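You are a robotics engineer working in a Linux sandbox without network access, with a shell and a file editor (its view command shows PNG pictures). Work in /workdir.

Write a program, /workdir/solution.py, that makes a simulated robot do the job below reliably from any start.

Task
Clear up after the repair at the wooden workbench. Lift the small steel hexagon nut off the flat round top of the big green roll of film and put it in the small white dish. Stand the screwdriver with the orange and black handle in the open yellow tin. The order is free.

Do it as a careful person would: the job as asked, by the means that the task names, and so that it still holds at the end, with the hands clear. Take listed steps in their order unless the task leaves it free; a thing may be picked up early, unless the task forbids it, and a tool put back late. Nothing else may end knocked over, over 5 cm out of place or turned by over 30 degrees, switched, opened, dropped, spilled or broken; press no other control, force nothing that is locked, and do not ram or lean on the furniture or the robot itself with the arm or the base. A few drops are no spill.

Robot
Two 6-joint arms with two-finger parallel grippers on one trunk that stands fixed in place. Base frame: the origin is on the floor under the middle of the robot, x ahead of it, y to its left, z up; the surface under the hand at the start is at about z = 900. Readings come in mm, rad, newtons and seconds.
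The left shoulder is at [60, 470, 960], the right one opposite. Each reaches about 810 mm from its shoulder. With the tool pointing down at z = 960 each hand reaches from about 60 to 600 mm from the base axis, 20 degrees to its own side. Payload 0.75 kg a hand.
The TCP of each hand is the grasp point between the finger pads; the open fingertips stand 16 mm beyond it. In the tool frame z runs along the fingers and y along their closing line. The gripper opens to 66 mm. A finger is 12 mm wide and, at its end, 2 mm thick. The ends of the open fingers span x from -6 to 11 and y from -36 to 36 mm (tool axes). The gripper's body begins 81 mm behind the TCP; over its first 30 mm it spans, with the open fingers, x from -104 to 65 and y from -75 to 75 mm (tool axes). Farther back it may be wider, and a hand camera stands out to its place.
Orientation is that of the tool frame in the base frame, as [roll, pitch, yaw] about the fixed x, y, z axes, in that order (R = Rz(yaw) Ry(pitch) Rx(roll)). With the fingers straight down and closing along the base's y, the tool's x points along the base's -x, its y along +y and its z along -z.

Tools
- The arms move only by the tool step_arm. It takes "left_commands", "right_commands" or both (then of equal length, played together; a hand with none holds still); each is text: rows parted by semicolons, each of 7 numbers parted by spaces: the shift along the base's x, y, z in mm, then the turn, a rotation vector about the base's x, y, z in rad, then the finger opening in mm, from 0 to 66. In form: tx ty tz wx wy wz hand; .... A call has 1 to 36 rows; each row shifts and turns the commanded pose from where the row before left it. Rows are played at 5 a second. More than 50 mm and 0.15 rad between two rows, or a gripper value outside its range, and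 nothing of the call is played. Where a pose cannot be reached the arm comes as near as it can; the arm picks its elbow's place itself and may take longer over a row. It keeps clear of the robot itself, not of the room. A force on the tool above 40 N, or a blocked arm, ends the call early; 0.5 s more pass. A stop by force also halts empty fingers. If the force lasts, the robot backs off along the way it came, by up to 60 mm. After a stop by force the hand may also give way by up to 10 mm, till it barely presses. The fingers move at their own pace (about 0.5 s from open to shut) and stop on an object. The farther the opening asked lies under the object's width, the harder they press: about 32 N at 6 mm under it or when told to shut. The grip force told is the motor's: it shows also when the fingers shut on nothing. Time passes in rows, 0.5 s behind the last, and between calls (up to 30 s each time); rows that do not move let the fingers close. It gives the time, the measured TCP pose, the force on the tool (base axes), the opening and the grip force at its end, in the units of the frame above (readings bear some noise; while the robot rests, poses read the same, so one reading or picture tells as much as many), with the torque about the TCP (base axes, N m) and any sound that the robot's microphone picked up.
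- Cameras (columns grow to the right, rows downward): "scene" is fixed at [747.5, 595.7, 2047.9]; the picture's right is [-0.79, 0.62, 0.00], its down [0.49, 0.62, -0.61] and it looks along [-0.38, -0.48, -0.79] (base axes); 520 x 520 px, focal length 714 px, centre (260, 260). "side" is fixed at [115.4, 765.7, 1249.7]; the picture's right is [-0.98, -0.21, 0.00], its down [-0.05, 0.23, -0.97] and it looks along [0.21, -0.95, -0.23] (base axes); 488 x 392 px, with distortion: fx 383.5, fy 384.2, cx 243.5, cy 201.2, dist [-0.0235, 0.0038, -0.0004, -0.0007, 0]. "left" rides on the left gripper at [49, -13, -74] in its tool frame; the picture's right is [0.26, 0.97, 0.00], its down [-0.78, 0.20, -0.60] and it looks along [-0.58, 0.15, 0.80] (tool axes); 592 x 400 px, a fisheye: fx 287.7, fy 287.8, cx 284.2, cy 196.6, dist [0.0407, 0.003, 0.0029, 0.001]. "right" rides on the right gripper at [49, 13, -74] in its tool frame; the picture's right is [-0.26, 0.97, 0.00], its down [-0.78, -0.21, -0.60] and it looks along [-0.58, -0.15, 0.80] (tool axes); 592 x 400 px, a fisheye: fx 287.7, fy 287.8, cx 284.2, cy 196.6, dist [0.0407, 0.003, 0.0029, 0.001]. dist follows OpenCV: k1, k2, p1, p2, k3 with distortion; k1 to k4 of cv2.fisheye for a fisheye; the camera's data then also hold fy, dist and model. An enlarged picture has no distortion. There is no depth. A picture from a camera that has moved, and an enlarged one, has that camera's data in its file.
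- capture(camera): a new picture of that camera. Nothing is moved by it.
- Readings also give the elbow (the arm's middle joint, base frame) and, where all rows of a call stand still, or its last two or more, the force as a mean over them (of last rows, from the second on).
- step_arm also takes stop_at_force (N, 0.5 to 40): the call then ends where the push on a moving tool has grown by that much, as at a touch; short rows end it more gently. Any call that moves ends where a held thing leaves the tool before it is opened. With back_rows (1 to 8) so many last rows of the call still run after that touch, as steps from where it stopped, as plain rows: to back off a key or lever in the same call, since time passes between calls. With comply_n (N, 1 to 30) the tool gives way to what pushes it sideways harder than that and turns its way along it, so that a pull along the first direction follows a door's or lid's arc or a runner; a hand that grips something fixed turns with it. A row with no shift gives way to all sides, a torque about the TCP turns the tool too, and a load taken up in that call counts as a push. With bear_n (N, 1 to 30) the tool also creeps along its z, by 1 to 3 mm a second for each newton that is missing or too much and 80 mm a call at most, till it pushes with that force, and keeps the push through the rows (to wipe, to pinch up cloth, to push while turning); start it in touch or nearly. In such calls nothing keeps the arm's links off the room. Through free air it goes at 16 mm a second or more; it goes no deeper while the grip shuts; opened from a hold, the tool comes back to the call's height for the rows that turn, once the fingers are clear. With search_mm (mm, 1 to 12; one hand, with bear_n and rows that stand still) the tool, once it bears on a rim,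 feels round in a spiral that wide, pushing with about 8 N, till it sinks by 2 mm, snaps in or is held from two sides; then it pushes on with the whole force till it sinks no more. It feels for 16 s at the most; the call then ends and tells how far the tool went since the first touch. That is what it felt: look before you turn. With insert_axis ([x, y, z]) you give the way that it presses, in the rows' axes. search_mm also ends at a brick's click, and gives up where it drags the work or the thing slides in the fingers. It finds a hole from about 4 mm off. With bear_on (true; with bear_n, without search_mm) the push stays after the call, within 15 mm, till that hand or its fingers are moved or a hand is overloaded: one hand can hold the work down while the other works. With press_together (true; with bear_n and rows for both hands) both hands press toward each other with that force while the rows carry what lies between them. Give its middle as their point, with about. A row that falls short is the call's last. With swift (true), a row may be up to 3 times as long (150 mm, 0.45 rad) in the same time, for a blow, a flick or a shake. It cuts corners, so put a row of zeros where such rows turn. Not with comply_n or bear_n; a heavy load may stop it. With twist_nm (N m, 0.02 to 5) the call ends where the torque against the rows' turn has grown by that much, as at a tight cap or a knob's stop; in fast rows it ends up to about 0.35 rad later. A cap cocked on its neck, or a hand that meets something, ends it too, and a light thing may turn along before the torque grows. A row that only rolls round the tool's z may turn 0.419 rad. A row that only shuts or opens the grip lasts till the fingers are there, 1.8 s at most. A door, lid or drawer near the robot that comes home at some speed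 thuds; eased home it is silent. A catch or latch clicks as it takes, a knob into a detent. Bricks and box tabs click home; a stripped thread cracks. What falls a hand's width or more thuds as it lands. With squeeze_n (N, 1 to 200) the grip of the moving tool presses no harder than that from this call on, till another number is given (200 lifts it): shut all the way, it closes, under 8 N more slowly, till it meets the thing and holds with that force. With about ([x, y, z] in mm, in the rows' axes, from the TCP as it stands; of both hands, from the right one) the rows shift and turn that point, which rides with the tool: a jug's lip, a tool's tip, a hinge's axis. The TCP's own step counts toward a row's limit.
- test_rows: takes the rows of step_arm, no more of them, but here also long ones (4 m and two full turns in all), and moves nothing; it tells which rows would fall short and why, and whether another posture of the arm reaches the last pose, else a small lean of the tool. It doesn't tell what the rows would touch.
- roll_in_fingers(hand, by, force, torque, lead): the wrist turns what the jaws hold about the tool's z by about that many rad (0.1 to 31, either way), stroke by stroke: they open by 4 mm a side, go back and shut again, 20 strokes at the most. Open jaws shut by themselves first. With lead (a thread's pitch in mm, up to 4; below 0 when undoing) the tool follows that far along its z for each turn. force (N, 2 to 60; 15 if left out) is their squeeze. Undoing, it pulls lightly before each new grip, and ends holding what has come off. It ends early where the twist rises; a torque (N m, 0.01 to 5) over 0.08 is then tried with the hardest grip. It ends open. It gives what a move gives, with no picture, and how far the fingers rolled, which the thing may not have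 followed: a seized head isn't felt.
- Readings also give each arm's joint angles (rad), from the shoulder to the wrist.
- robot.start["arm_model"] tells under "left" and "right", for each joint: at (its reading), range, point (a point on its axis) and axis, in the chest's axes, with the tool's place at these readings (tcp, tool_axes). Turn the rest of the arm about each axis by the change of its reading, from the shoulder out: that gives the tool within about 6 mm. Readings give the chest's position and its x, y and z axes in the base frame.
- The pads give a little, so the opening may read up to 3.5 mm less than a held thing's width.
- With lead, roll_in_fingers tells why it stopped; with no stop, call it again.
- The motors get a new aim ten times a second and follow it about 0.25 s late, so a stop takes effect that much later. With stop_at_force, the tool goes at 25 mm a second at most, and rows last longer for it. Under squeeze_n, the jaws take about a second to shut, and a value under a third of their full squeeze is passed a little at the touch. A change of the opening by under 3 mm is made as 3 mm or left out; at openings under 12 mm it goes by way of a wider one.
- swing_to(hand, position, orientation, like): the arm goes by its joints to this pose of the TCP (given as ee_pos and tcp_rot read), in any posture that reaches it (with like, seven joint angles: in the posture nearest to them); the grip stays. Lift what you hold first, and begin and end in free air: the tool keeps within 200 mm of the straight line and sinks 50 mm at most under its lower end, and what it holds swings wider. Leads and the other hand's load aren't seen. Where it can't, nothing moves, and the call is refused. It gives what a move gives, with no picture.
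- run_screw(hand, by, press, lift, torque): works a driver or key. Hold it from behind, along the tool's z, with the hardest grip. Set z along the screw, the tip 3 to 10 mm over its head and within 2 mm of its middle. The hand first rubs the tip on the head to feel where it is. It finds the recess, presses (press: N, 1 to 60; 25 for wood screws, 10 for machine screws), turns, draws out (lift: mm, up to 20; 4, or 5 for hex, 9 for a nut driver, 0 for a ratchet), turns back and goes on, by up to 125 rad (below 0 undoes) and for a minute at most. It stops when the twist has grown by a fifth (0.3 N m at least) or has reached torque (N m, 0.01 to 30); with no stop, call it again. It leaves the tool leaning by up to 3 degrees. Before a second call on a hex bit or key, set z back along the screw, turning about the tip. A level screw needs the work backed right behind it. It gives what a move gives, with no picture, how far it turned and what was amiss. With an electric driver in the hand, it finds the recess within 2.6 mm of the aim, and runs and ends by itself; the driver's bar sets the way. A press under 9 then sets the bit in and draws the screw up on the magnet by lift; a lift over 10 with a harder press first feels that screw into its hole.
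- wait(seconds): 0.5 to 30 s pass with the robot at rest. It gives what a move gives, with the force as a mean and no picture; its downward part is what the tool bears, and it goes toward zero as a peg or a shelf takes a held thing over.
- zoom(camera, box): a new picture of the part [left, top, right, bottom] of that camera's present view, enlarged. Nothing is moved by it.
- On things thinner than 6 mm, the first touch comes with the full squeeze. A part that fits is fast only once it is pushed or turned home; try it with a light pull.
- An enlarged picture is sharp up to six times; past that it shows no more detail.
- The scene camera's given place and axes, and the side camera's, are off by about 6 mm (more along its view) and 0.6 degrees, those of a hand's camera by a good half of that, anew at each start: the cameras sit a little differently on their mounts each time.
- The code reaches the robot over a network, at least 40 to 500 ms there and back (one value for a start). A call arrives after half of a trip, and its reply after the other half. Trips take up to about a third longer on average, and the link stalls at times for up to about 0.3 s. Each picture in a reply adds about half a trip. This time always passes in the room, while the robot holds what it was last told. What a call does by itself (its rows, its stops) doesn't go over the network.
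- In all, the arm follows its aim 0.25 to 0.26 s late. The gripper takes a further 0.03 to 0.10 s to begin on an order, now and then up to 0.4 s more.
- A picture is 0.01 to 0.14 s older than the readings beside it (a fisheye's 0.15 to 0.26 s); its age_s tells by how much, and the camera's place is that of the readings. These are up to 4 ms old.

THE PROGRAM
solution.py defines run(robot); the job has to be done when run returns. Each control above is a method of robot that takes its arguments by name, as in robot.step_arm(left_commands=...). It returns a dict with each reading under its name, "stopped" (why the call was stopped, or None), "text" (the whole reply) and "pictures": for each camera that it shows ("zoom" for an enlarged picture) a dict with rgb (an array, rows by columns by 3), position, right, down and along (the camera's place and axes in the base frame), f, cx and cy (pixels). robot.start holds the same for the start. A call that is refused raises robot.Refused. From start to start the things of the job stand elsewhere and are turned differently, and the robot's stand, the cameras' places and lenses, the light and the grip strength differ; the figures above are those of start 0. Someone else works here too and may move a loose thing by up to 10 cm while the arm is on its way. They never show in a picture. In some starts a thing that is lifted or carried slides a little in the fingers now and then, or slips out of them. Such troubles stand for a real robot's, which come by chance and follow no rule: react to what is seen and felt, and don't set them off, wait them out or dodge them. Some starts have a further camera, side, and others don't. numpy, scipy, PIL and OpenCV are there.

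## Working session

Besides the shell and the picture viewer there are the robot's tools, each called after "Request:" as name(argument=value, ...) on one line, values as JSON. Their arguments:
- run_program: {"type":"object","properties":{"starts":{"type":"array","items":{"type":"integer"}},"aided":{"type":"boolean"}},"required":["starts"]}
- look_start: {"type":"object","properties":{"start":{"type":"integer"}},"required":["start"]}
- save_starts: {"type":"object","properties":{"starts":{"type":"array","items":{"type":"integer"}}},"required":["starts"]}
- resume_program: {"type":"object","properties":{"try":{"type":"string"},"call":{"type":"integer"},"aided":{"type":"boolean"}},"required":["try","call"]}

Start 0 reads:
clock: 0.0
left_ee_pos: [253.1, 142.5, 1192.3]
left_tcp_rot: [3.133, -0.006, 3.141]
left_contact_force: [0.9, -0.1, -0.3]
left_moment: [-0.02, 0.04, -0.04]
left_gripper_width: 66.0
left_grip_force: 0.1
left_joint angles: [1.038, 0.22, 0.0, 0.819, 0.0, 2.114, 1.037]
left_elbow: [123.0, 363.0, 1240.0]
right_ee_pos: [300.2, -470.2, 1158.7]
right_tcp_rot: [3.14, -0.005, 3.138]
right_contact_force: [0.8, 0.0, 0.4]
right_moment: [-0.01, -0.04, -0.05]
right_gripper_width: 66.0
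right_grip_force: 0.0
right_joint angles: [-0.002, -0.337, 0.0, 1.583, 0.002, 1.901, 0.002]
right_elbow: [16.9, -470.2, 1263.2]
chest position: [-0.0, 0.1, 960.0]
chest axes: [[1.0, 0.0, 0.0], [0.0, 1.0, 0.0], [0.0, 0.0, 1.0]]
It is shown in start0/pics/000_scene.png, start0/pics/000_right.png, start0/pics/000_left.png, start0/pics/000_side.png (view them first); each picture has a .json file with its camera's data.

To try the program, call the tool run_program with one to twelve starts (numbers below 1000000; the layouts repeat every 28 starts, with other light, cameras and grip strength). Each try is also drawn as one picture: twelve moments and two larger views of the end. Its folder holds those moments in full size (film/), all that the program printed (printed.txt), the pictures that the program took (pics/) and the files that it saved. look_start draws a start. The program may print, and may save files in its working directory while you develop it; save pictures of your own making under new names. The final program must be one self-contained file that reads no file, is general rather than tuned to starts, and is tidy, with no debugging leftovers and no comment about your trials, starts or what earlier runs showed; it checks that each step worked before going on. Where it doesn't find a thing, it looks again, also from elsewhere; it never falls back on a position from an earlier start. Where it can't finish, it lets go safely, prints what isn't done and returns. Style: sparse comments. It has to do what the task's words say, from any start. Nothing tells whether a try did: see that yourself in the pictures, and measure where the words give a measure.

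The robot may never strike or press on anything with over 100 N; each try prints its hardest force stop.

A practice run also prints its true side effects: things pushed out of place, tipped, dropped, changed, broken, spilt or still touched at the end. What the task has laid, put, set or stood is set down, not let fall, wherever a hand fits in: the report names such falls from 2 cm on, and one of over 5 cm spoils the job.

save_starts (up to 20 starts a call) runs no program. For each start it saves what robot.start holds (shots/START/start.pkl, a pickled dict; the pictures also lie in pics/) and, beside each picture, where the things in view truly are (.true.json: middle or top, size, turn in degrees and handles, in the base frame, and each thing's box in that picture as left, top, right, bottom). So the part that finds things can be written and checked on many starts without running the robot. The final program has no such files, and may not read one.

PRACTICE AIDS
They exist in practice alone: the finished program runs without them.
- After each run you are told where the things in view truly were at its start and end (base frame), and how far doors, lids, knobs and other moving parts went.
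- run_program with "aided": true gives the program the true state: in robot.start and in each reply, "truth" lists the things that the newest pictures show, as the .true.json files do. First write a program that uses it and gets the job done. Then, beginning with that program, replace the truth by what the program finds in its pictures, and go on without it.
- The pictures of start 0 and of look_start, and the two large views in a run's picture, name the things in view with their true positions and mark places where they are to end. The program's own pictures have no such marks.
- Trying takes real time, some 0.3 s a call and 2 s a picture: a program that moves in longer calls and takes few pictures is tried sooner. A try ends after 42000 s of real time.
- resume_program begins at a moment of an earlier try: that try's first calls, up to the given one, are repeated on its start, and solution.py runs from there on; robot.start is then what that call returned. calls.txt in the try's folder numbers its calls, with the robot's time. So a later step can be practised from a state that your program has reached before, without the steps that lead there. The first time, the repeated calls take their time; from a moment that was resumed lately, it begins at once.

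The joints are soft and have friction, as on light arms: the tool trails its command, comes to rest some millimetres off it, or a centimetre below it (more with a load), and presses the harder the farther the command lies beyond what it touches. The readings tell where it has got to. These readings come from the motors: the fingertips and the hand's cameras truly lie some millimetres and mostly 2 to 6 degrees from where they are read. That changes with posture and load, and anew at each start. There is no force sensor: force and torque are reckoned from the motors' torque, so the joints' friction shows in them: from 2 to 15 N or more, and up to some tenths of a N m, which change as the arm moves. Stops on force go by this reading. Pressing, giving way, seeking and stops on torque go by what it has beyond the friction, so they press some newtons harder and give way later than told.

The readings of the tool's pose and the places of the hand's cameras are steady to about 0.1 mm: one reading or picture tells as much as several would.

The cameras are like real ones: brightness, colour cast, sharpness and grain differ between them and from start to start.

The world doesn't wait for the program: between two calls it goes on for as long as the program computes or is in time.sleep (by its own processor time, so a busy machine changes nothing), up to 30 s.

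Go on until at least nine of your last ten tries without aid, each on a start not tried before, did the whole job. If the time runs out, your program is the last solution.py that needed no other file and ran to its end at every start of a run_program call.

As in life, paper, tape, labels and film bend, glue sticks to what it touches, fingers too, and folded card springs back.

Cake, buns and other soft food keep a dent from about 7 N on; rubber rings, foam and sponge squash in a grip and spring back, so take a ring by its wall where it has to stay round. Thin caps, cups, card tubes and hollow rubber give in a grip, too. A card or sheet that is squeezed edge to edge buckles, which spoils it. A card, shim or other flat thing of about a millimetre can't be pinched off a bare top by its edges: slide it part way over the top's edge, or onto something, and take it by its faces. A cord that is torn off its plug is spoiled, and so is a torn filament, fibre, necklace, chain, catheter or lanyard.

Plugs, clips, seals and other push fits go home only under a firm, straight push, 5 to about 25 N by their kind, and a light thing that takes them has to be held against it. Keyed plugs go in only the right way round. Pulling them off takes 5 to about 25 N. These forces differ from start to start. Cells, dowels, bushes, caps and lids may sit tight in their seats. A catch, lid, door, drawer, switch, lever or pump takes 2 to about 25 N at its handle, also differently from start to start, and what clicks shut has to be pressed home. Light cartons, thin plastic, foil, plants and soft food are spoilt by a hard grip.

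```bash
cd /workdir; ls -laR . | head -50; for f in start0/pics/*.json; do echo $f; cat $f; echo; done; nproc; free -g; python3 -c "import cv2, numpy, scipy; print(cv2.__version__, numpy.__version__, scipy.__version__)"; python3 --version
```

```text
.:
total 16
drwxr-xr-x  4 agent agent 4096 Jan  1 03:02 .
drwxr-xr-x 22 root  root  4096 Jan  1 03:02 ..
drwxr-xr-x  2 agent agent 4096 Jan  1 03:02 pics
drwxr-xr-x  3 agent agent 4096 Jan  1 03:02 start0

./pics:
total 8
drwxr-xr-x 2 agent agent 4096 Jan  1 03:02 .
drwxr-xr-x 4 agent agent 4096 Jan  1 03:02 ..

./start0:
total 12
drwxr-xr-x 3 agent agent 4096 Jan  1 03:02 .
drwxr-xr-x 4 agent agent 4096 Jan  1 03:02 ..
drwxr-xr-x 2 agent agent 4096 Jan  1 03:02 pics

./start0/pics:
total 1340
drwxr-xr-x 2 agent agent   4096 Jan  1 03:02 .
drwxr-xr-x 3 agent agent   4096 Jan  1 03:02 ..
-rw-r--r-- 1 agent agent    269 Jan  1  1970 000_left.json
-rw-r--r-- 1 agent agent 312274 Jan  1  1970 000_left.png
-rw-r--r-- 1 agent agent    265 Jan  1  1970 000_right.json
-rw-r--r-- 1 agent agent 282002 Jan  1  1970 000_right.png
-rw-r--r-- 1 agent agent    196 Jan  1  1970 000_scene.json
-rw-r--r-- 1 agent agent 444924 Jan  1  1970 000_scene.png
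-rw-r--r-- 1 agent agent    277 Jan  1  1970 000_side.json
-rw-r--r-- 1 agent agent 300265 Jan  1  1970 000_side.png
start0/pics/000_left.json
{"position": [206.0, 130.9, 1264.7], "right": [-0.2552, 0.9668, 0.0099], "down": [0.7792, 0.1995, 0.5941], "along": [0.5724, 0.1594, -0.8044], "f": 287.7, "cx": 284.2, "cy": 196.6, "fy": 287.8, "dist": [0.0407, 0.003, 0.0029, 0.001], "model": "fisheye", "age_s": 0.173}
start0/pics/000_right.json
{"position": [252.1, -457.0, 1232.6], "right": [0.26, 0.9657, -0.0], "down": [0.7783, -0.2095, 0.592], "along": [0.5716, -0.154, -0.8059], "f": 287.7, "cx": 284.2, "cy": 196.6, "fy": 287.8, "dist": [0.0407, 0.003, 0.0029, 0.001], "model": "fisheye", "age_s": 0.198}
start0/pics/000_scene.json
{"position": [747.5, 595.7, 2047.9], "right": [-0.7873, 0.6166, 0.0], "down": [0.4888, 0.6241, -0.6095], "along": [-0.3758, -0.4799, -0.7927], "f": 714.3, "cx": 260.0, "cy": 260.0, "age_s": 0.037}
start0/pics/000_side.json
{"position": [115.4, 765.7, 1249.7], "right": [-0.9774, -0.2112, 0.0], "down": [-0.0492, 0.2275, -0.9725], "along": [0.2054, -0.9506, -0.2328], "f": 383.5, "cx": 243.5, "cy": 201.2, "fy": 384.2, "dist": [-0.0235, 0.0038, -0.0004, -0.0007, 0], "model": "radial", "age_s": 0.034}
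2
               total        used        free      shared  buff/cache   available
Mem:               3           0           3           0           0           3
Swap:              0           0           0
4.12.0 2.3.5 1.16.1
Python 3.13.15
```

View /workdir/start0/pics/000_scene.png

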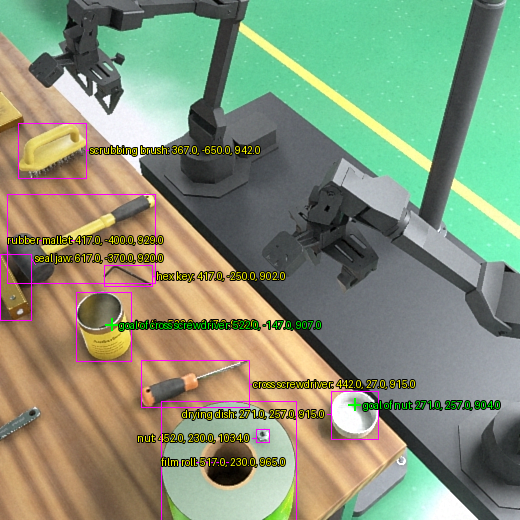

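View /workdir/start0/pics/000_right.png

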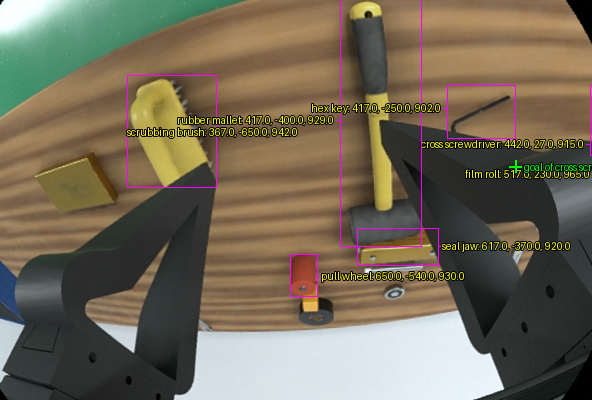

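View /workdir/start0/pics/000_left.png

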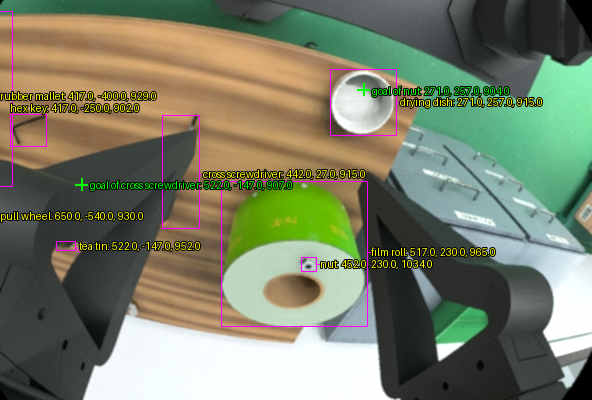

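View /workdir/start0/pics/000_side.png

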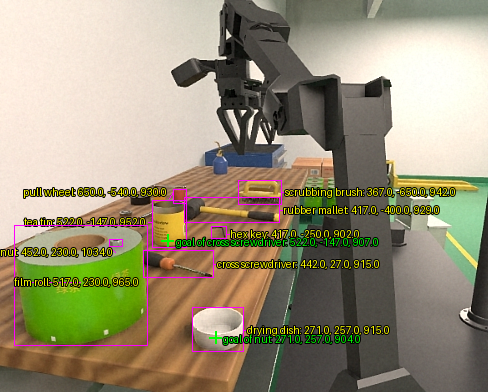

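Request:
save_starts(starts=[0,1,2,3,4,5,6,7,8,9,10,11,12,13,14,15,16,17,18,19])

```text
shots/0: start.pkl, pics/000_scene.true.json, pics/000_right.true.json, pics/000_left.true.json, pics/000_side.true.json
shots/1: start.pkl, pics/000_scene.true.json, pics/000_right.true.json, pics/000_left.true.json, pics/000_side.true.json
shots/2: start.pkl, pics/000_scene.true.json, pics/000_right.true.json, pics/000_left.true.json, pics/000_side.true.json
shots/3: start.pkl, pics/000_scene.true.json, pics/000_right.true.json, pics/000_left.true.json, pics/000_side.true.json
shots/4: start.pkl, pics/000_scene.true.json, pics/000_right.true.json, pics/000_left.true.json, pics/000_side.true.json
shots/5: start.pkl, pics/000_scene.true.json, pics/000_right.true.json, pics/000_left.true.json, pics/000_side.true.json
shots/6: start.pkl, pics/000_scene.true.json, pics/000_right.true.json, pics/000_left.true.json, pics/000_side.true.json
shots/7: start.pkl, pics/000_scene.true.json, pics/000_right.true.json, pics/000_left.true.json, pics/000_side.true.json
shots/8: start.pkl, pics/000_scene.true.json, pics/000_right.true.json, pics/000_left.true.json, pics/000_side.true.json
shots/9: start.pkl, pics/000_scene.true.json, pics/000_right.true.json, pics/000_left.true.json, pics/000_side.true.json
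shots/10: start.pkl, pics/000_scene.true.json, pics/000_right.true.json, pics/000_left.true.json, pics/000_side.true.json
shots/11: start.pkl, pics/000_scene.true.json, pics/000_right.true.json, pics/000_left.true.json, pics/000_side.true.json
shots/12: start.pkl, pics/000_scene.true.json, pics/000_right.true.json, pics/000_left.true.json, pics/000_side.true.json
shots/13: start.pkl, pics/000_scene.true.json, pics/000_right.true.json, pics/000_left.true.json, pics/000_side.true.json
shots/14: start.pkl, pics/000_scene.true.json, pics/000_right.true.json, pics/000_left.true.json, pics/000_side.true.json
shots/15: start.pkl, pics/000_scene.true.json, pics/000_right.true.json, pics/000_left.true.json, pics/000_side.true.json
shots/16: start.pkl, pics/000_scene.true.json, pics/000_right.true.json, pics/000_left.true.json, pics/000_side.true.json
shots/17: start.pkl, pics/000_scene.true.json, pics/000_right.true.json, pics/000_left.true.json, pics/000_side.true.json
shots/18: start.pkl, pics/000_scene.true.json, pics/000_right.true.json, pics/000_left.true.json, pics/000_side.true.json
shots/19: start.pkl, pics/000_scene.true.json, pics/000_right.true.json, pics/000_left.true.json, pics/000_side.true.json
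```

```bash
cd /workdir; ls shots/0 shots/0/pics; cat shots/0/pics/000_scene.true.json; echo; python3 -c "
import pickle
s=pickle.load(open('shots/0/start.pkl','rb'))
for k,v in s.items():
    if k=='pictures':
        for c,p in v.items(): print(c,{a:(b if a!='rgb' else b.shape) for a,b in p.items()})
    else: print(k,':',v)
"
```

```text
shots/0:
pics
start.pkl

shots/0/pics:
000_left.json
000_left.png
000_left.true.json
000_right.json
000_right.png
000_right.true.json
000_scene.json
000_scene.png
000_scene.true.json
000_side.json
000_side.png
000_side.true.json
{"time_s": 0.0, "things": [{"name": "nut", "centre": [452.0, 230.0, 1034.0], "size": [19.0, 16.0, 8.0], "yaw": -90.0, "tilt": 0, "foot_top_z": [1030.0, 1038.0], "box": [256, 429, 269, 442]}, {"name": "oven dish", "top": [271.0, 257.0, 904.0], "size": [52.0, 52.0], "yaw": 19.0}, {"name": "cross screwdriver", "centre": [442.0, 27.0, 915.0], "size": [204.0, 34.0, 31.0], "yaw": 166.0, "tilt": 0, "foot_top_z": [900.0, 931.0], "handles": [[497.0, 13.0, 915.0]], "box": [141, 360, 249, 407]}, {"name": "tea tin", "centre": [522.0, -147.0, 952.0], "size": [82.0, 82.0, 105.0], "yaw": 51.0, "tilt": 0, "foot_top_z": [900.0, 1005.0], "box": [76, 292, 131, 361]}, {"name": "scrubbing brush", "centre": [367.0, -650.0, 942.0], "size": [163.0, 63.0, 84.0], "yaw": 0.0, "tilt": 0, "foot_top_z": [900.0, 984.0], "handles": [[357.0, -650.0, 975.0]], "box": [18, 123, 86, 178]}, {"name": "drying dish", "centre": [271.0, 257.0, 915.0], "size": [80.0, 78.0, 30.0], "yaw": 19.0, "tilt": 0, "foot_top_z": [900.0, 930.0], "box": [331, 391, 378, 439]}, {"name": "rubber mallet", "centre": [417.0, -400.0, 929.0], "size": [319.0, 101.0, 58.0], "yaw": 0.0, "tilt": 0, "foot_top_z": [900.0, 958.0], "handles": [[317.0, -400.0, 915.0]], "box": [7, 194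, 155, 283]}, {"name": "hex key", "centre": [417.0, -250.0, 902.0], "size": [95.0, 36.0, 5.0], "yaw": -70.0, "tilt": 0, "foot_top_z": [900.0, 905.0], "handles": [[400.0, -246.0, 902.0]], "box": [104, 265, 152, 286]}, {"name": "film roll", "centre": [517.0, 230.0, 965.0], "size": [200.0, 200.0, 130.0], "yaw": -90.0, "tilt": 0, "foot_top_z": [900.0, 1030.0], "box": [161, 401, 296, 520]}, {"name": "seal jaw", "centre": [617.0, -370.0, 920.0], "size": [140.0, 36.0, 40.0], "yaw": -96.0, "tilt": 0, "foot_top_z": [900.0, 940.0], "box": [0, 254, 31, 320]}, {"name": "pull wheel", "centre": [650.0, -540.0, 930.0], "size": [44.0, 44.0, 60.0], "yaw": -96.0, "tilt": 0, "foot_top_z": [900.0, 960.0]}]}
stopped : None
text : clock: 0.0
left_ee_pos: [253.1, 142.5, 1192.3]
left_tcp_rot: [3.133, -0.006, 3.141]
left_contact_force: [0.9, -0.1, -0.3]
left_moment: [-0.02, 0.04, -0.04]
left_gripper_width: 66.0
left_grip_force: 0.1
left_joint angles: [1.038, 0.22, 0.0, 0.819, 0.0, 2.114, 1.037]
left_elbow: [123.0, 363.0, 1240.0]
right_ee_pos: [300.2, -470.2, 1158.7]
right_tcp_rot: [3.14, -0.005, 3.138]
right_contact_force: [0.8, 0.0, 0.4]
right_moment: [-0.01, -0.04, -0.05]
right_gripper_width: 66.0
right_grip_force: 0.0
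right_joint angles: [-0.002, -0.337, 0.0, 1.583, 0.002, 1.901, 0.002]
right_elbow: [16.9, -470.2, 1263.2]
chest position: [-0.0, 0.1, 960.0]
chest axes: [[1.0, 0.0, 0.0], [0.0, 1.0, 0.0], [0.0, 0.0, 1.0]]
clock : 0.0
left_ee_pos : [253.1, 142.5, 1192.3]
left_tcp_rot : [3.133, -0.006, 3.141]
left_contact_force : [0.9, -0.1, -0.3]
left_moment : [-0.02, 0.04, -0.04]
left_gripper_width : 66.0
left_grip_force : 0.1
left_joint angles : [1.038, 0.22, 0.0, 0.819, 0.0, 2.114, 1.037]
left_elbow : [123.0, 363.0, 1240.0]
right_ee_pos : [300.2, -470.2, 1158.7]
right_tcp_rot : [3.14, -0.005, 3.138]
right_contact_force : [0.8, 0.0, 0.4]
right_moment : [-0.01, -0.04, -0.05]
right_gripper_width : 66.0
right_grip_force : 0.0
right_joint angles : [-0.002, -0.337, 0.0, 1.583, 0.002, 1.901, 0.002]
right_elbow : [16.9, -470.2, 1263.2]
chest position : [-0.0, 0.1, 960.0]
chest axes : [[1.0, 0.0, 0.0], [0.0, 1.0, 0.0], [0.0, 0.0, 1.0]]
scene {'position': array([ 747.5,  595.7, 2047.9]), 'right': array([-0.7873,  0.6166,  0.    ]), 'down': array([ 0.4888,  0.6241, -0.6095]), 'along': array([-0.3758, -0.4799, -0.7927]), 'f': 714.3, 'cx': 260.0, 'cy': 260.0, 'age_s': 0.037, 'rgb': (520, 520, 3)}
right {'position': array([ 252.1, -457. , 1232.6]), 'right': array([ 0.26  ,  0.9657, -0.    ]), 'down': array([ 0.7783, -0.2095,  0.592 ]), 'along': array([ 0.5716, -0.154 , -0.8059]), 'f': 287.7, 'cx': 284.2, 'cy': 196.6, 'fy': 287.8, 'dist': array([0.0407, 0.003 , 0.0029, 0.001 ]), 'model': 'fisheye', 'age_s': 0.198, 'rgb': (400, 592, 3)}
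left {'position': array([ 206. ,  130.9, 1264.7]), 'right': array([-0.2552,  0.9668,  0.0099]), 'down': array([0.7792, 0.1995, 0.5941]), 'along': array([ 0.5724,  0.1594, -0.8044]), 'f': 287.7, 'cx': 284.2, 'cy': 196.6, 'fy': 287.8, 'dist': array([0.0407, 0.003 , 0.0029, 0.001 ]), 'model': 'fisheye', 'age_s': 0.173, 'rgb': (400, 592, 3)}
side {'position': array([ 115.4,  765.7, 1249.7]), 'right': array([-0.9774, -0.2112,  0.    ]), 'down': array([-0.0492,  0.2275, -0.9725]), 'along': array([ 0.2054, -0.9506, -0.2328]), 'f': 383.5, 'cx': 243.5, 'cy': 201.2, 'fy': 384.2, 'dist': array([-0.0235,  0.0038, -0.0004, -0.0007,  0.    ]), 'model': 'radial', 'age_s': 0.034, 'rgb': (392, 488, 3)}
arm_model : {'left': {'at': [1.03812, 0.22044, 0.0, 0.81821, 0.00052, 2.11377, 1.03673], 'range': [[-3.05433, 3.05433], [-1.81514, 1.22173], [0.0, 0.0], [0.03491, 3.10669], [-3.05433, 3.05433], [-1.8326, 2.19911], [-3.05433, 3.05433]], 'point': [[60.0, 470.0, -48.0], [60.0, 470.0, 0.0], [60.0, 470.0, 0.0], [122.8, 363.5, 279.7], [210.4, 215.0, 381.2], [254.1, 140.8, 431.9], [253.5, 141.7, 327.2]], 'axis': [[0.0, 0.0, -1.0], [0.8614, 0.5079, 0.0], [0.0, 0.0, 0.0], [0.8614, 0.5079, 0.0], [-0.4377, 0.7423, -0.5074], [0.8615, 0.5077, -0.0004], [0.0059, -0.0092, 0.9999]], 'slides': [False, False, False, False, False, False, False], 'tcp': [253.0, 142.6, 232.2], 'tool_axes': [[-1.0, 0.0008, 0.0051], [0.0009, 1.0, 0.0092], [-0.0051, 0.0092, -0.9999]]}, 'right': {'at': [-0.00227, -0.33685, 0.0, 1.58336, 0.00262, 1.90101, 0.00209], 'range': [[-3.05433, 3.05433], [-1.81514, 1.22173], [0.0, 0.0], [0.03491, 3.10669], [-3.05433, 3.05433], [-1.8326, 2.19911], [-3.05433, 3.05433]], 'point': [[60.0, -470.0, -48.1], [60.0, -470.0, 0.0], [60.0, -470.0, 0.0], [17.0, -469.9, 302.8], [206.6, -470.3, 366.6], [301.4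, -470.6, 398.4], [300.8, -470.3, 293.7]], 'axis': [[0.0, 0.0, 1.0], [0.0023, 1.0, 0.0], [0.0, 0.0, 0.0], [0.0023, 1.0, 0.0], [0.9478, -0.0022, 0.3187], [0.0015, 1.0, 0.0024], [-0.0058, 0.0025, -1.0]], 'slides': [False, False, False, False, False, False, False], 'tcp': [300.3, -470.1, 198.7], 'tool_axes': [[-1.0, 0.0044, 0.005], [0.0044, 1.0, 0.0024], [-0.005, 0.0024, -1.0]]}}
```

Request:
save_starts(starts=[20,21,22,23,24,25,26,27,28,29,30,31,32,33,34,35,36,37,38,39])

```text
shots/20: start.pkl, pics/000_scene.true.json, pics/000_right.true.json, pics/000_left.true.json, pics/000_side.true.json
shots/21: start.pkl, pics/000_scene.true.json, pics/000_right.true.json, pics/000_left.true.json, pics/000_side.true.json
shots/22: start.pkl, pics/000_scene.true.json, pics/000_right.true.json, pics/000_left.true.json, pics/000_side.true.json
shots/23: start.pkl, pics/000_scene.true.json, pics/000_right.true.json, pics/000_left.true.json, pics/000_side.true.json
shots/24: start.pkl, pics/000_scene.true.json, pics/000_right.true.json, pics/000_left.true.json, pics/000_side.true.json
shots/25: start.pkl, pics/000_scene.true.json, pics/000_right.true.json, pics/000_left.true.json, pics/000_side.true.json
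shots/26: start.pkl, pics/000_scene.true.json, pics/000_right.true.json, pics/000_left.true.json, pics/000_side.true.json
shots/27: start.pkl, pics/000_scene.true.json, pics/000_right.true.json, pics/000_left.true.json, pics/000_side.true.json
shots/28: start.pkl, pics/000_scene.true.json, pics/000_right.true.json, pics/000_left.true.json, pics/000_side.true.json
shots/29: start.pkl, pics/000_scene.true.json, pics/000_right.true.json, pics/000_left.true.json, pics/000_side.true.json
shots/30: start.pkl, pics/000_scene.true.json, pics/000_right.true.json, pics/000_left.true.json, pics/000_side.true.json
shots/31: start.pkl, pics/000_scene.true.json, pics/000_right.true.json, pics/000_left.true.json, pics/000_side.true.json
shots/32: start.pkl, pics/000_scene.true.json, pics/000_right.true.json, pics/000_left.true.json, pics/000_side.true.json
shots/33: start.pkl, pics/000_scene.true.json, pics/000_right.true.json, pics/000_left.true.json, pics/000_side.true.json
shots/34: start.pkl, pics/000_scene.true.json, pics/000_right.true.json, pics/000_left.true.json, pics/000_side.true.json
shots/35: start.pkl, pics/000_scene.true.json, pics/000_right.true.json, pics/000_left.true.json, pics/000_side.true.json
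shots/36: start.pkl, pics/000_scene.true.json, pics/000_right.true.json, pics/000_left.true.json, pics/000_side.true.json
shots/37: start.pkl, pics/000_scene.true.json, pics/000_right.true.json, pics/000_left.true.json, pics/000_side.true.json
shots/38: start.pkl, pics/000_scene.true.json, pics/000_right.true.json, pics/000_left.true.json, pics/000_side.true.json
shots/39: start.pkl, pics/000_scene.true.json, pics/000_right.true.json, pics/000_left.true.json, pics/000_side.true.json
```

```bash
cd /workdir; mkdir -p dev; cat > dev/summ.py <<'E'
import pickle, json, glob, numpy as np, sys
for i in range(40):
    s=pickle.load(open(f'shots/{i}/start.pkl','rb'))
    th={}
    for f in glob.glob(f'shots/{i}/pics/*.true.json'):
        for t in json.load(open(f))['things']: th[t['name']]=t
    print(i, list(s['pictures']), 'L',s['left_ee_pos'],'R',s['right_ee_pos'], 'cam', s['pictures']['scene']['position'], s['pictures']['scene']['rgb'].shape, s['chest position'])
    for n in ['nut','film roll','drying dish','cross screwdriver','tea tin']:
        t=th.get(n)
        print('    ',n, t and (t['centre'],t['size'],t['yaw'],t.get('handles')))
    print('    others',[ (n,t.get('centre')) for n,t in th.items() if n not in ['nut','film roll','drying dish','cross screwdriver','tea tin','oven dish']])
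E
python3 dev/summ.py | head -150
```

```text
0 ['scene', 'right', 'left', 'side'] L [253.1, 142.5, 1192.3] R [300.2, -470.2, 1158.7] cam [ 747.5  595.7 2047.9] (520, 520, 3) [-0.0, 0.1, 960.0]
     nut ([452.0, 230.0, 1034.0], [19.0, 16.0, 8.0], -90.0, None)
     film roll ([517.0, 230.0, 965.0], [200.0, 200.0, 130.0], -90.0, None)
     drying dish ([271.0, 257.0, 915.0], [80.0, 78.0, 30.0], 19.0, None)
     cross screwdriver ([442.0, 27.0, 915.0], [204.0, 34.0, 31.0], 166.0, [[497.0, 13.0, 915.0]])
     tea tin ([522.0, -147.0, 952.0], [82.0, 82.0, 105.0], 51.0, None)
    others [('scrubbing brush', [367.0, -650.0, 942.0]), ('rubber mallet', [417.0, -400.0, 929.0]), ('hex key', [417.0, -250.0, 902.0]), ('seal jaw', [617.0, -370.0, 920.0]), ('pull wheel', [650.0, -540.0, 930.0])]
1 ['scene', 'right', 'left', 'side'] L [264.5, 119.0, 1191.2] R [300.5, -470.0, 1158.1] cam [ 415.7 -212.  1954.3] (520, 520, 3) [-0.1, 0.2, 960.0]
     nut ([485.0, 143.0, 1034.0], [19.0, 16.0, 8.0], -90.0, None)
     film roll ([550.0, 143.0, 965.0], [200.0, 200.0, 130.0], -90.0, None)
     drying dish ([305.0, 165.0, 915.0], [80.0, 78.0, 30.0], 139.0, None)
     cross screwdriver ([397.0, -33.0, 915.0], [204.0, 34.0, 31.0], 173.0, [[453.0, -40.0, 915.0]])
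     tea tin ([497.0, -211.0, 952.0], [82.0, 82.0, 105.0], -66.0, None)
    others [('hex key', [450.0, -337.0, 902.0]), ('scrubbing brush', [367.0, -700.0, 942.0]), ('rubber mallet', [450.0, -487.0, 929.0]), ('seal jaw', [650.0, -457.0, 920.0]), ('pull wheel', [650.0, -590.0, 930.0])]
2 ['scene', 'right', 'left', 'side'] L [287.0, 209.6, 1192.2] R [300.7, -470.7, 1158.2] cam [ 628.2 -693.  1651.8] (520, 520, 3) [0.1, -0.1, 959.9]
     nut ([485.0, 137.0, 1034.0], [19.0, 16.0, 8.0], -90.0, None)
     film roll ([550.0, 137.0, 965.0], [200.0, 200.0, 130.0], -90.0, None)
     drying dish ([272.0, 263.0, 915.0], [80.0, 78.0, 30.0], 174.0, None)
     cross screwdriver ([402.0, -16.0, 915.0], [204.0, 34.0, 31.0], -5.0, [[346.0, -11.0, 915.0]])
     tea tin ([342.0, -154.0, 952.0], [82.0, 82.0, 105.0], 174.0, None)
    others [('hex key', [450.0, -343.0, 902.0]), ('scrubbing brush', [367.0, -700.0, 942.0]), ('rubber mallet', [450.0, -493.0, 929.0]), ('seal jaw', [650.0, -463.0, 920.0]), ('pull wheel', [650.0, -590.0, 930.0])]
3 ['scene', 'right', 'left', 'side'] L [255.1, 138.8, 1192.4] R [300.4, -470.1, 1158.3] cam [ 486.2 -351.6 1925. ] (520, 520, 3) [-0.1, 0.1, 959.9]
     nut ([433.0, 180.0, 1034.0], [19.0, 16.0, 8.0], -90.0, None)
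     film roll ([498.0, 180.0, 965.0], [200.0, 200.0, 130.0], -90.0, None)
     drying dish ([289.0, 183.0, 915.0], [80.0, 78.0, 30.0], -111.0, None)
     cross screwdriver ([304.0, -26.0, 915.0], [204.0, 34.0, 31.0], -75.0, [[289.0, 28.0, 915.0]])
     tea tin ([532.0, -89.0, 952.0], [82.0, 82.0, 105.0], 11.0, None)
    others [('rubber mallet', [398.0, -450.0, 929.0]), ('hex key', [398.0, -300.0, 902.0]), ('scrubbing brush', [367.0, -700.0, 942.0]), ('seal jaw', [598.0, -420.0, 920.0]), ('pull wheel', [650.0, -590.0, 930.0])]
4 ['scene', 'right', 'left', 'side'] L [300.3, 469.6, 1158.3] R [300.2, -469.8, 1158.2] cam [ 456.   123.6 2032.1] (520, 520, 3) [0.0, -0.0, 960.0]
     nut ([535.0, 119.0, 1034.0], [19.0, 16.0, 8.0], -90.0, None)
     film roll None
     drying dish ([379.0, 127.0, 915.0], [80.0, 78.0, 30.0], 106.0, None)
     cross screwdriver ([376.0, -101.0, 915.0], [204.0, 34.0, 31.0], -96.0, [[382.0, -45.0, 915.0]])
     tea tin ([588.0, -99.0, 952.0], [82.0, 82.0, 105.0], -15.0, None)
    others [('hex key', [500.0, -361.0, 902.0]), ('scrubbing brush', [417.0, -700.0, 942.0]), ('rubber mallet', [500.0, -511.0, 929.0])]
5 ['scene', 'right', 'left', 'side'] L [265.2, 118.6, 1191.1] R [251.6, -143.2, 1192.1] cam [5.4390e+02 1.0000e+00 1.8994e+03] (520, 520, 3) [0.1, 0.1, 960.1]
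     nut ([535.0, 169.0, 1034.0], [19.0, 16.0, 8.0], -90.0, None)
     film roll ([600.0, 169.0, 965.0], [200.0, 200.0, 130.0], -90.0, None)
     drying dish ([336.0, 42.0, 915.0], [80.0, 78.0, 30.0], 136.0, None)
     cross screwdriver ([563.0, -88.0, 915.0], [204.0, 34.0, 31.0], 1.0, [[507.0, -89.0, 915.0]])
     tea tin ([547.0, -183.0, 952.0], [82.0, 82.0, 105.0], -132.0, None)
    others [('hex key', [500.0, -311.0, 902.0])]
6 ['scene', 'right', 'left', 'side'] L [246.1, 666.1, 1186.6] R [300.4, -470.5, 1158.7] cam [ 176.3  435.5 2068.3] (520, 520, 3) [0.1, 0.1, 960.1]
     nut ([535.0, 174.0, 1034.0], [19.0, 16.0, 8.0], -90.0, None)
     film roll None
     drying dish None
     cross screwdriver ([598.0, -21.0, 915.0], [204.0, 34.0, 31.0], 27.0, [[548.0, -47.0, 915.0]])
     tea tin ([392.0, -176.0, 952.0], [82.0, 82.0, 105.0], -11.0, None)
    others [('scrubbing brush', [417.0, -650.0, 942.0]), ('hex key', [500.0, -306.0, 902.0]), ('rubber mallet', [500.0, -456.0, 929.0])]
7 ['scene', 'right', 'left', 'side'] L [290.4, 203.0, 1192.0] R [300.7, -470.0, 1158.4] cam [ 799.9  409.1 1740.1] (520, 520, 3) [0.0, -0.1, 960.1]
     nut ([485.0, 232.0, 1034.0], [19.0, 16.0, 8.0], -90.0, None)
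     film roll ([550.0, 232.0, 965.0], [200.0, 200.0, 130.0], -90.0, None)
     drying dish ([298.0, 268.0, 915.0], [80.0, 78.0, 30.0], 154.0, None)
     cross screwdriver ([588.0, 53.0, 915.0], [204.0, 34.0, 31.0], -8.0, [[532.0, 61.0, 915.0]])
     tea tin ([354.0, -121.0, 952.0], [82.0, 82.0, 105.0], -118.0, None)
    others [('scrubbing brush', [367.0, -600.0, 942.0]), ('rubber mallet', [450.0, -398.0, 929.0]), ('hex key', [450.0, -248.0, 902.0]), ('pull wheel', [650.0, -490.0, 930.0]), ('seal jaw', [650.0, -368.0, 920.0])]
8 ['scene', 'right', 'left', 'side'] L [255.6, 655.7, 1187.2] R [262.2, -124.4, 1191.7] cam [ 604.8  -33.3 2024.7] (520, 520, 3) [0.1, 0.1, 959.9]
     nut ([594.0, 130.0, 1034.0], [19.0, 16.0, 8.0], -90.0, None)
     film roll None
     drying dish None
     cross screwdriver ([665.0, -94.0, 915.0], [204.0, 34.0, 31.0], -99.0, [[674.0, -38.0, 915.0]])
     tea tin ([548.0, -187.0, 952.0], [82.0, 82.0, 105.0], 74.0, None)
    others []
9 ['scene', 'right', 'left', 'side'] L [251.2, 146.4, 1192.1] R [300.5, -470.2, 1158.1] cam [ 577.7 -396.  1899.3] (520, 520, 3) [0.0, -0.0, 960.0]
     nut ([535.0, 123.0, 1034.0], [19.0, 16.0, 8.0], -90.0, None)
     film roll ([600.0, 123.0, 965.0], [200.0, 200.0, 130.0], -90.0, None)
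     drying dish ([330.0, 167.0, 915.0], [80.0, 78.0, 30.0], 39.0, None)
     cross screwdriver ([413.0, -61.0, 915.0], [204.0, 34.0, 31.0], 77.0, [[400.0, -116.0, 915.0]])
     tea tin ([593.0, -93.0, 952.0], [82.0, 82.0, 105.0], 142.0, None)
    others [('hex key', [500.0, -357.0, 902.0]), ('scrubbing brush', [417.0, -700.0, 942.0]), ('rubber mallet', [500.0, -507.0, 929.0])]
10 ['scene', 'right', 'left', 'side'] L [301.2, 470.1, 1188.8] R [296.5, -193.9, 1191.6] cam [ 405.1  -13.5 1971.7] (520, 520, 3) [-0.2, -0.1, 959.9]
     nut ([535.0, 80.0, 1034.0], [19.0, 16.0, 8.0], -90.0, None)
     film roll None
     drying dish ([440.0, 53.0, 915.0], [80.0, 78.0, 30.0], 94.0, None)
     cross screwdriver ([358.0, -77.0, 915.0], [204.0, 34.0, 31.0], 168.0, [[413.0, -89.0, 915.0]])
     tea tin ([436.0, -208.0, 952.0], [82.0, 82.0, 105.0], -136.0, None)
    others [('hex key', [500.0, -400.0, 902.0])]
11 ['scene', 'right', 'left', 'side'] L [263.6, 122.4, 1191.9] R [300.5, -470.4, 1158.3] cam [ 732.9  292.4 1797.2] (520, 520, 3) [-0.1, 0.0, 960.1]
     nut ([535.0, 205.0, 1034.0], [19.0, 16.0, 8.0], -90.0, None)
     film roll ([600.0, 205.0, 965.0], [200.0, 200.0, 130.0], -90.0, None)
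     drying dish ([413.0, 60.0, 915.0], [80.0, 78.0, 30.0], -65.0, None)
     cross screwdriver ([550.0, -50.0, 915.0], [204.0, 34.0, 31.0], 178.0, [[606.0, -52.0, 915.0]])
     tea tin ([577.0, -193.0, 952.0], [82.0, 82.0, 105.0], 87.0, None)
    others [('scrubbing brush', [417.0, -700.0, 942.0]), ('hex key', [500.0, -275.0, 902.0]), ('rubber mallet', [500.0, -425.0, 929.0])]
12 ['scene', 'right', 'left', 'side'] L [261.4, 126.6, 1191.4] R [300.3, -470.3, 1158.0] cam [ 810.9  477.1 1408.9] (520, 520, 3) [-0.1, 0.1, 960.1]
     nut ([433.0, 180.0, 1034.0], [19.0, 16.0, 8.0], -90.0, None)
     film roll ([498.0, 180.0, 965.0], [200.0, 200.0, 130.0], -90.0, None)
     drying dish ([294.0, 160.0, 915.0], [80.0, 78.0, 30.0], -103.0, None)
     cross screwdriver ([312.0, -9.0, 915.0], [204.0, 34.0, 31.0], -101.0, [[323.0, 46.0, 915.0]])
     tea tin ([501.0, -229.0, 952.0], [82.0, 82.0, 105.0], 103.0, None)
    others [('rubber mallet', [398.0, -450.0, 929.0]), ('hex key', [398.0, -300.0, 902.0]), ('scrubbing brush', [367.0, -700.0, 942.0]), ('seal jaw', [598.0, -420.0, 920.0]), ('pull wheel', [650.0, -590.0, 930.0])]
13 ['scene', 'right', 'left', 'side'] L [300.8, 469.8, 1187.4] R [257.4, -133.2, 1191.5] cam [  63.3  230.3 1990.6] (520, 520, 3) [0.0, -0.1, 959.9]
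     nut ([470.0, 130.0, 1034.0], [19.0, 16.0, 8.0], -90.0, None)
     film roll ([535.0, 130.0, 965.0], [200.0, 200.0, 130.0], -90.0, None)
     drying dish ([327.0, 80.0, 915.0], [80.0, 78.0, 30.0], 18.0, None)
     cross screwdriver ([500.0, -145.0, 915.0], [204.0, 34.0, 31.0], 57.0, [[470.0, -193.0, 915.0]])
     tea tin ([356.0, -144.0, 952.0], [82.0, 82.0, 105.0], 3.0, None)
    others [('hex key', [435.0, -350.0, 902.0])]
14 ['scene', 'right', 'left', 'side'] L [251.7, 659.9, 1180.9] R [300.6, -470.1, 1158.3] cam [ 134.7  112.1 2125.2] (520, 520, 3) [-0.1, 0.1, 960.0]
     nut ([462.0, 130.0, 1034.0], [19.0, 16.0, 8.0], -90.0, None)
     film roll None
     drying dish None
     cross screwdriver ([310.0, -81.0, 915.0], [204.0, 34.0, 31.0], 86.0, [[306.0, -137.0, 915.0]])
     tea tin ([404.0, -162.0, 952.0], [82.0, 82.0, 105.0], 138.0, None)
    others [('hex key', [427.0, -350.0, 902.0]), ('rubber mallet', [427.0, -500.0, 929.0]), ('scrubbing brush', [417.0, -750.0, 942.0]), ('seal jaw', [627.0, -470.0, 920.0])]
15 ['scene', 'right', 'left', 'side'] L [300.4, 469.7, 1158.2] R [300.8, -469.5, 1158.4] cam [ 520.5  -58.1 2020.1] (520, 520, 3) [0.0, -0.1, 960.0]
     nut ([535.0, 169.0, 1034.0], [19.0, 16.0, 8.0], -90.0, None)
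     film roll None
     drying dish None
     cross screwdriver ([426.0, -11.0, 915.0], [204.0, 34.0, 31.0], -4.0, [[370.0, -7.0, 915.0]])
     tea tin ([397.0, -189.0, 952.0], [82.0, 82.0, 105.0], 139.0, None)
    others [('scrubbing brush', [417.0, -650.0, 942.0]), ('hex key', [500.0, -311.0, 902.0]), ('rubber mallet', [500.0, -461.0, 929.0])]
16 ['scene', 'right', 'left', 'side'] L [263.0, 124.4, 1192.3] R [300.4, -470.8, 1158.4] cam [ 189.1  439.2 1726.6] (520, 520, 3) [0.1, -0.0, 960.1]
     nut ([535.0, 174.0, 1034.0], [19.0, 16.0, 8.0], -90.0, None)
     film roll ([600.0, 174.0, 965.0], [200.0, 200.0, 130.0], -90.0, None)
     drying dish ([410.0, 117.0, 915.0], [80.0, 78.0, 30.0], 86.0, None)
     cross screwdriver ([492.0, -20.0, 915.0], [204.0, 34.0, 31.0], 35.0, [[446.0, -52.0, 915.0]])
     tea tin ([500.0, -180.0, 952.0], [82.0, 82.0, 105.0], 33.0, None)
    others [('hex key', [500.0, -306.0, 902.0]), ('rubber mallet', [500.0, -456.0, 929.0]), ('scrubbing brush', [417.0, -750.0, 942.0])]
17 ['scene', 'right', 'left', 'side'] L [284.7, 211.2, 1192.5] R [300.2, -470.4, 1158.4] cam [ 365.5 -229.4 1991.8] (520, 520, 3) [-0.2, -0.0, 960.1]
     nut ([454.0, 230.0, 1034.0], [19.0, 16.0, 8.0], -90.0, None)
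     film roll ([519.0, 230.0, 965.0], [200.0, 200.0, 130.0], -90.0, None)
     drying dish ([315.0, 170.0, 915.0], [80.0, 78.0, 30.0], 174.0, None)
     cross screwdriver ([485.0, -47.0, 915.0], [204.0, 34.0, 31.0], -85.0, [[480.0, 9.0, 915.0]])
     tea tin ([364.0, -108.0, 952.0], [82.0, 82.0, 105.0], -53.0, None)
    others [('scrubbing brush', [367.0, -650.0, 942.0]), ('rubber mallet', [419.0, -400.0, 929.0]), ('hex key', [419.0, -250.0, 902.0]), ('seal jaw', [619.0, -370.0, 920.0]), ('pull wheel', [650.0, -540.0, 930.0])]
18 ['scene', 'right', 'left', 'side'] L [300.9, 470.3, 1187.4] R [297.1, -192.9, 1192.2] cam [ 345.2  434.2 1939.6] (520, 520, 3) [-0.1, 0.1, 959.9]
     nut ([485.0, 51.0, 1034.0], [19.0, 16.0, 8.0], -90.0, None)
     film roll ([550.0, 51.0, 965.0], [200.0, 200.0, 130.0], -90.0, None)
     drying dish ([276.0, 5.0, 915.0], [80.0, 78.0, 30.0], -121.0, None)
     cross screwdriver ([356.0, -201.0, 915.0], [204.0, 34.0, 31.0], 69.0, [[335.0, -254.0, 915.0]])
     tea tin ([479.0, -140.0, 952.0], [82.0, 82.0, 105.0], -93.0, None)
    others [('hex key', [450.0, -429.0, 902.0])]
19 ['scene', 'right', 'left', 'side'] L [258.9, 130.7, 1191.8] R [260.0, -128.8, 1191.7] cam [ 624.8   25.6 1888.7] (520, 520, 3) [0.1, -0.0, 960.0]
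     nut ([450.0, 130.0, 1034.0], [19.0, 16.0, 8.0], -90.0, None)
     film roll ([515.0, 130.0, 965.0], [200.0, 200.0, 130.0], -90.0, None)
     drying dish ([313.0, 125.0, 915.0], [80.0, 78.0, 30.0], -136.0, None)
     cross screwdriver ([557.0, -87.0, 915.0], [204.0, 34.0, 31.0], 115.0, [[581.0, -138.0, 915.0]])
     tea tin ([430.0, -148.0, 952.0], [82.0, 82.0, 105.0], 90.0, None)
    others [('hex key', [415.0, -350.0, 902.0])]
20 ['scene', 'right', 'left', 'side'] L [200.1, 700.5, 1183.9] R [300.5, -470.7, 1158.5] cam [ 782.    62.1 2114.1] (520, 520, 3) [0.1, -0.0, 960.0]
     nut ([535.0, 275.0, 1034.0], [19.0, 16.0, 8.0], -90.0, None)
     film roll None
     drying dish None
     cross screwdriver ([548.0, 2.0, 915.0], [204.0, 34.0, 31.0], -109.0, [[567.0, 55.0, 915.0]])
     tea tin ([432.0, -11.0, 952.0], [82.0, 82.0, 105.0], 162.0, None)
    others [('scrubbing brush', [417.0, -650.0, 942.0]), ('rubber mallet', [500.0, -355.0, 929.0]), ('hex key', [500.0, -205.0, 902.0])]
21 ['scene', 'right', 'left', 'side'] L [300.4, 469.9, 1158.7] R [300.4, -469.6, 1158.3] cam [ 453.   -34.9 2035.1] (520, 520, 3) [0.1, 0.1, 960.1]
     nut ([487.0, 130.0, 1034.0], [19.0, 16.0, 8.0], -90.0, None)
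     film roll NoneTraceback (most recent call last):
  File "/workdir/dev/summ.py", line 7, in <module>
    print(i, list(s['pictures']), 'L',s['left_ee_pos'],'R',s['right_ee_pos'], 'cam', s['pictures']['scene']['position'], s['pictures']['scene']['rgb'].shape, s['chest position'])
    ~~~~~^^^^^^^^^^^^^^^^^^^^^^^^^^^^^^^^^^^^^^^^^^^^^^^^^^^^^^^^^^^^^^^^^^^^^^^^^^^^^^^^^^^^^^^^^^^^^^^^^^^^^^^^^^^^^^^^^^^^^^^^^^^^^^^^^^^^^^^^^^^^^^^^^^^^^^^^^^^^^^^^^^^^^^^^^
BrokenPipeError: [Errno 32] Broken pipe
```

```bash
cd /workdir; cat > dev/mont.py <<'E'
import pickle, sys, numpy as np, cv2
cam=sys.argv[1]; ids=[int(a) for a in sys.argv[3:]]
ims=[]
for i in ids:
    s=pickle.load(open(f'shots/{i}/start.pkl','rb'))
    if cam not in s['pictures']: continue
    im=s['pictures'][cam]['rgb'][:,:,::-1].copy()
    cv2.putText(im,str(i),(5,25),0,0.9,(0,0,255),2)
    ims.append(im)
n=4 if cam=='scene' else 3
while len(ims)%n: ims.append(ims[0]*0)
cv2.imwrite(sys.argv[2],np.vstack([np.hstack(ims[i:i+n]) for i in range(0,len(ims),n)]))
E
python3 dev/mont.py scene dev/m1.png 1 2 3 4 5 6 7 8 9 10 11 12; python3 dev/mont.py scene dev/m2.png 13 14 15 16 17 18 19 20 21 22 23 24;  python3 - <<'E'
import pickle, json, glob, numpy as np, sys
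for i in range(40):
    s=pickle.load(open(f'shots/{i}/start.pkl','rb'))
    th={}
    for f in glob.glob(f'shots/{i}/pics/*.true.json'):
        for t in json.load(open(f))['things']: th[t['name']]=t
    g=lambda n:[int(v) for v in th[n]['centre'][:2]] if n in th else None
    print(i,len(s['pictures']),'nut',g('nut'),'dish',g('drying dish'),'sd',g('cross screwdriver'),th.get('cross screwdriver',{}).get('yaw'),'tin',g('tea tin'), 'f',s['pictures']['scene']['f'], 'sh',s['arm_model']['left']['point'][1], s['arm_model']['right']['point'][1])
E
```

```text
0 4 nut [452, 230] dish [271, 257] sd [442, 27] 166.0 tin [522, -147] f 714.3 sh [60.0, 470.0, 0.0] [60.0, -470.0, 0.0]
1 4 nut [485, 143] dish [305, 165] sd [397, -33] 173.0 tin [497, -211] f 640.5 sh [60.0, 470.0, 0.0] [60.0, -470.0, 0.0]
2 4 nut [485, 137] dish [272, 263] sd [402, -16] -5.0 tin [342, -154] f 658.4 sh [60.0, 470.0, 0.0] [60.0, -470.0, 0.0]
3 4 nut [433, 180] dish [289, 183] sd [304, -26] -75.0 tin [532, -89] f 700.7 sh [60.0, 470.0, 0.0] [60.0, -470.0, 0.0]
4 4 nut [535, 119] dish [379, 127] sd [376, -101] -96.0 tin [588, -99] f 653.4 sh [60.0, 470.0, 0.0] [60.0, -470.0, 0.0]
5 4 nut [535, 169] dish [336, 42] sd [563, -88] 1.0 tin [547, -183] f 612.9 sh [60.0, 470.0, 0.0] [60.0, -470.0, 0.0]
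6 4 nut [535, 174] dish None sd [598, -21] 27.0 tin [392, -176] f 714.3 sh [60.0, 470.0, 0.0] [60.0, -470.0, 0.0]
7 4 nut [485, 232] dish [298, 268] sd [588, 53] -8.0 tin [354, -121] f 559.7 sh [60.0, 470.0, 0.0] [60.0, -470.0, 0.0]
8 4 nut [594, 130] dish None sd [665, -94] -99.0 tin [548, -187] f 714.3 sh [60.0, 470.0, 0.0] [60.0, -470.0, 0.0]
9 4 nut [535, 123] dish [330, 167] sd [413, -61] 77.0 tin [593, -93] f 712.1 sh [60.0, 470.0, 0.0] [60.0, -470.0, 0.0]
10 4 nut [535, 80] dish [440, 53] sd [358, -77] 168.0 tin [436, -208] f 655.6 sh [60.0, 470.0, 0.0] [60.0, -470.0, 0.0]
11 4 nut [535, 205] dish [413, 60] sd [550, -50] 178.0 tin [577, -193] f 541.9 sh [60.0, 470.0, 0.0] [60.0, -470.0, 0.0]
12 4 nut [433, 180] dish [294, 160] sd [312, -9] -101.0 tin [501, -229] f 519.6 sh [60.0, 470.0, 0.0] [60.0, -470.0, 0.0]
13 4 nut [470, 130] dish [327, 80] sd [500, -145] 57.0 tin [356, -144] f 707.8 sh [60.0, 470.0, 0.0] [60.0, -470.0, 0.0]
14 4 nut [462, 130] dish None sd [310, -81] 86.0 tin [404, -162] f 714.3 sh [60.0, 470.0, 0.0] [60.0, -470.0, 0.0]
15 4 nut [535, 169] dish None sd [426, -11] -4.0 tin [397, -189] f 649.8 sh [60.0, 470.0, 0.0] [60.0, -470.0, 0.0]
16 4 nut [535, 174] dish [410, 117] sd [492, -20] 35.0 tin [500, -180] f 617.0 sh [60.0, 470.0, 0.0] [60.0, -470.0, 0.0]
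17 4 nut [454, 230] dish [315, 170] sd [485, -47] -85.0 tin [364, -108] f 704.1 sh [60.0, 470.0, 0.0] [60.0, -470.0, 0.0]
18 4 nut [485, 51] dish [276, 5] sd [356, -201] 69.0 tin [479, -140] f 714.3 sh [60.0, 470.0, 0.0] [60.0, -470.0, 0.0]
19 4 nut [450, 130] dish [313, 125] sd [557, -87] 115.0 tin [430, -148] f 678.5 sh [60.0, 470.0, 0.0] [60.0, -470.0, 0.0]
20 4 nut [535, 275] dish None sd [548, 2] -109.0 tin [432, -11] f 377.9 sh [60.0, 470.0, 0.0] [60.0, -470.0, 0.0]
21 4 nut [487, 130] dish [351, 146] sd [517, -37] 163.0 tin [503, -233] f 706.5 sh [60.0, 470.0, 0.0] [60.0, -470.0, 0.0]
22 4 nut [485, 41] dish [318, 156] sd [332, -96] -7.0 tin [533, -263] f 674.1 sh [60.0, 470.0, 0.0] [60.0, -470.0, 0.0]
23 4 nut [485, 240] dish [359, 356] sd [336, -21] 134.0 tin [357, -176] f 539.1 sh [60.0, 470.0, 0.0] [60.0, -470.0, 0.0]
24 4 nut [535, 75] dish [344, 65] sd [544, -74] 4.0 tin [385, -198] f 637.3 sh [60.0, 470.0, 0.0] [60.0, -470.0, 0.0]
25 4 nut [485, 215] dish None sd [471, 43] -156.0 tin [437, -126] f 714.3 sh [60.0, 470.0, 0.0] [60.0, -470.0, 0.0]
26 4 nut [535, 215] dish [425, 232] sd [442, -77] -71.0 tin [644, -158] f 519.5 sh [60.0, 470.0, 0.0] [60.0, -470.0, 0.0]
27 4 nut [485, 221] dish [305, 175] sd [454, -32] -180.0 tin [605, -164] f 475.7 sh [60.0, 470.0, 0.0] [60.0, -470.0, 0.0]
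28 4 nut [452, 230] dish [271, 257] sd [442, 27] 166.0 tin [522, -147] f 511.7 sh [60.0, 470.0, 0.0] [60.0, -470.0, 0.0]
29 4 nut [485, 143] dish [305, 165] sd [397, -33] 173.0 tin [497, -211] f 622.1 sh [60.0, 470.0, 0.0] [60.0, -470.0, 0.0]
30 4 nut [485, 137] dish [272, 263] sd [402, -16] -5.0 tin [342, -154] f 714.3 sh [60.0, 470.0, 0.0] [60.0, -470.0, 0.0]
31 4 nut [433, 180] dish [289, 183] sd [304, -26] -75.0 tin [532, -89] f 662.0 sh [60.0, 470.0, 0.0] [60.0, -470.0, 0.0]
32 4 nut [535, 119] dish [379, 127] sd [376, -101] -96.0 tin [588, -99] f 606.4 sh [60.0, 470.0, 0.0] [60.0, -470.0, 0.0]
33 4 nut [535, 169] dish [336, 42] sd [563, -88] 1.0 tin [547, -183] f 649.9 sh [60.0, 470.0, 0.0] [60.0, -470.0, 0.0]
34 4 nut [535, 174] dish [344, 151] sd [598, -21] 27.0 tin [392, -176] f 569.3 sh [60.0, 470.0, 0.0] [60.0, -470.0, 0.0]
35 4 nut [485, 232] dish [298, 268] sd [588, 53] -8.0 tin [354, -121] f 529.8 sh [60.0, 470.0, 0.0] [60.0, -470.0, 0.0]
36 4 nut [594, 130] dish None sd [665, -94] -99.0 tin [548, -187] f 701.2 sh [60.0, 470.0, 0.0] [60.0, -470.0, 0.0]
37 4 nut [535, 123] dish None sd [413, -61] 77.0 tin [593, -93] f 714.3 sh [60.0, 470.0, 0.0] [60.0, -470.0, 0.0]
38 4 nut [535, 80] dish [440, 53] sd [358, -77] 168.0 tin [436, -208] f 714.3 sh [60.0, 470.0, 0.0] [60.0, -470.0, 0.0]
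39 4 nut [535, 205] dish [413, 60] sd [550, -50] 178.0 tin [577, -193] f 614.1 sh [60.0, 470.0, 0.0] [60.0, -470.0, 0.0]
```

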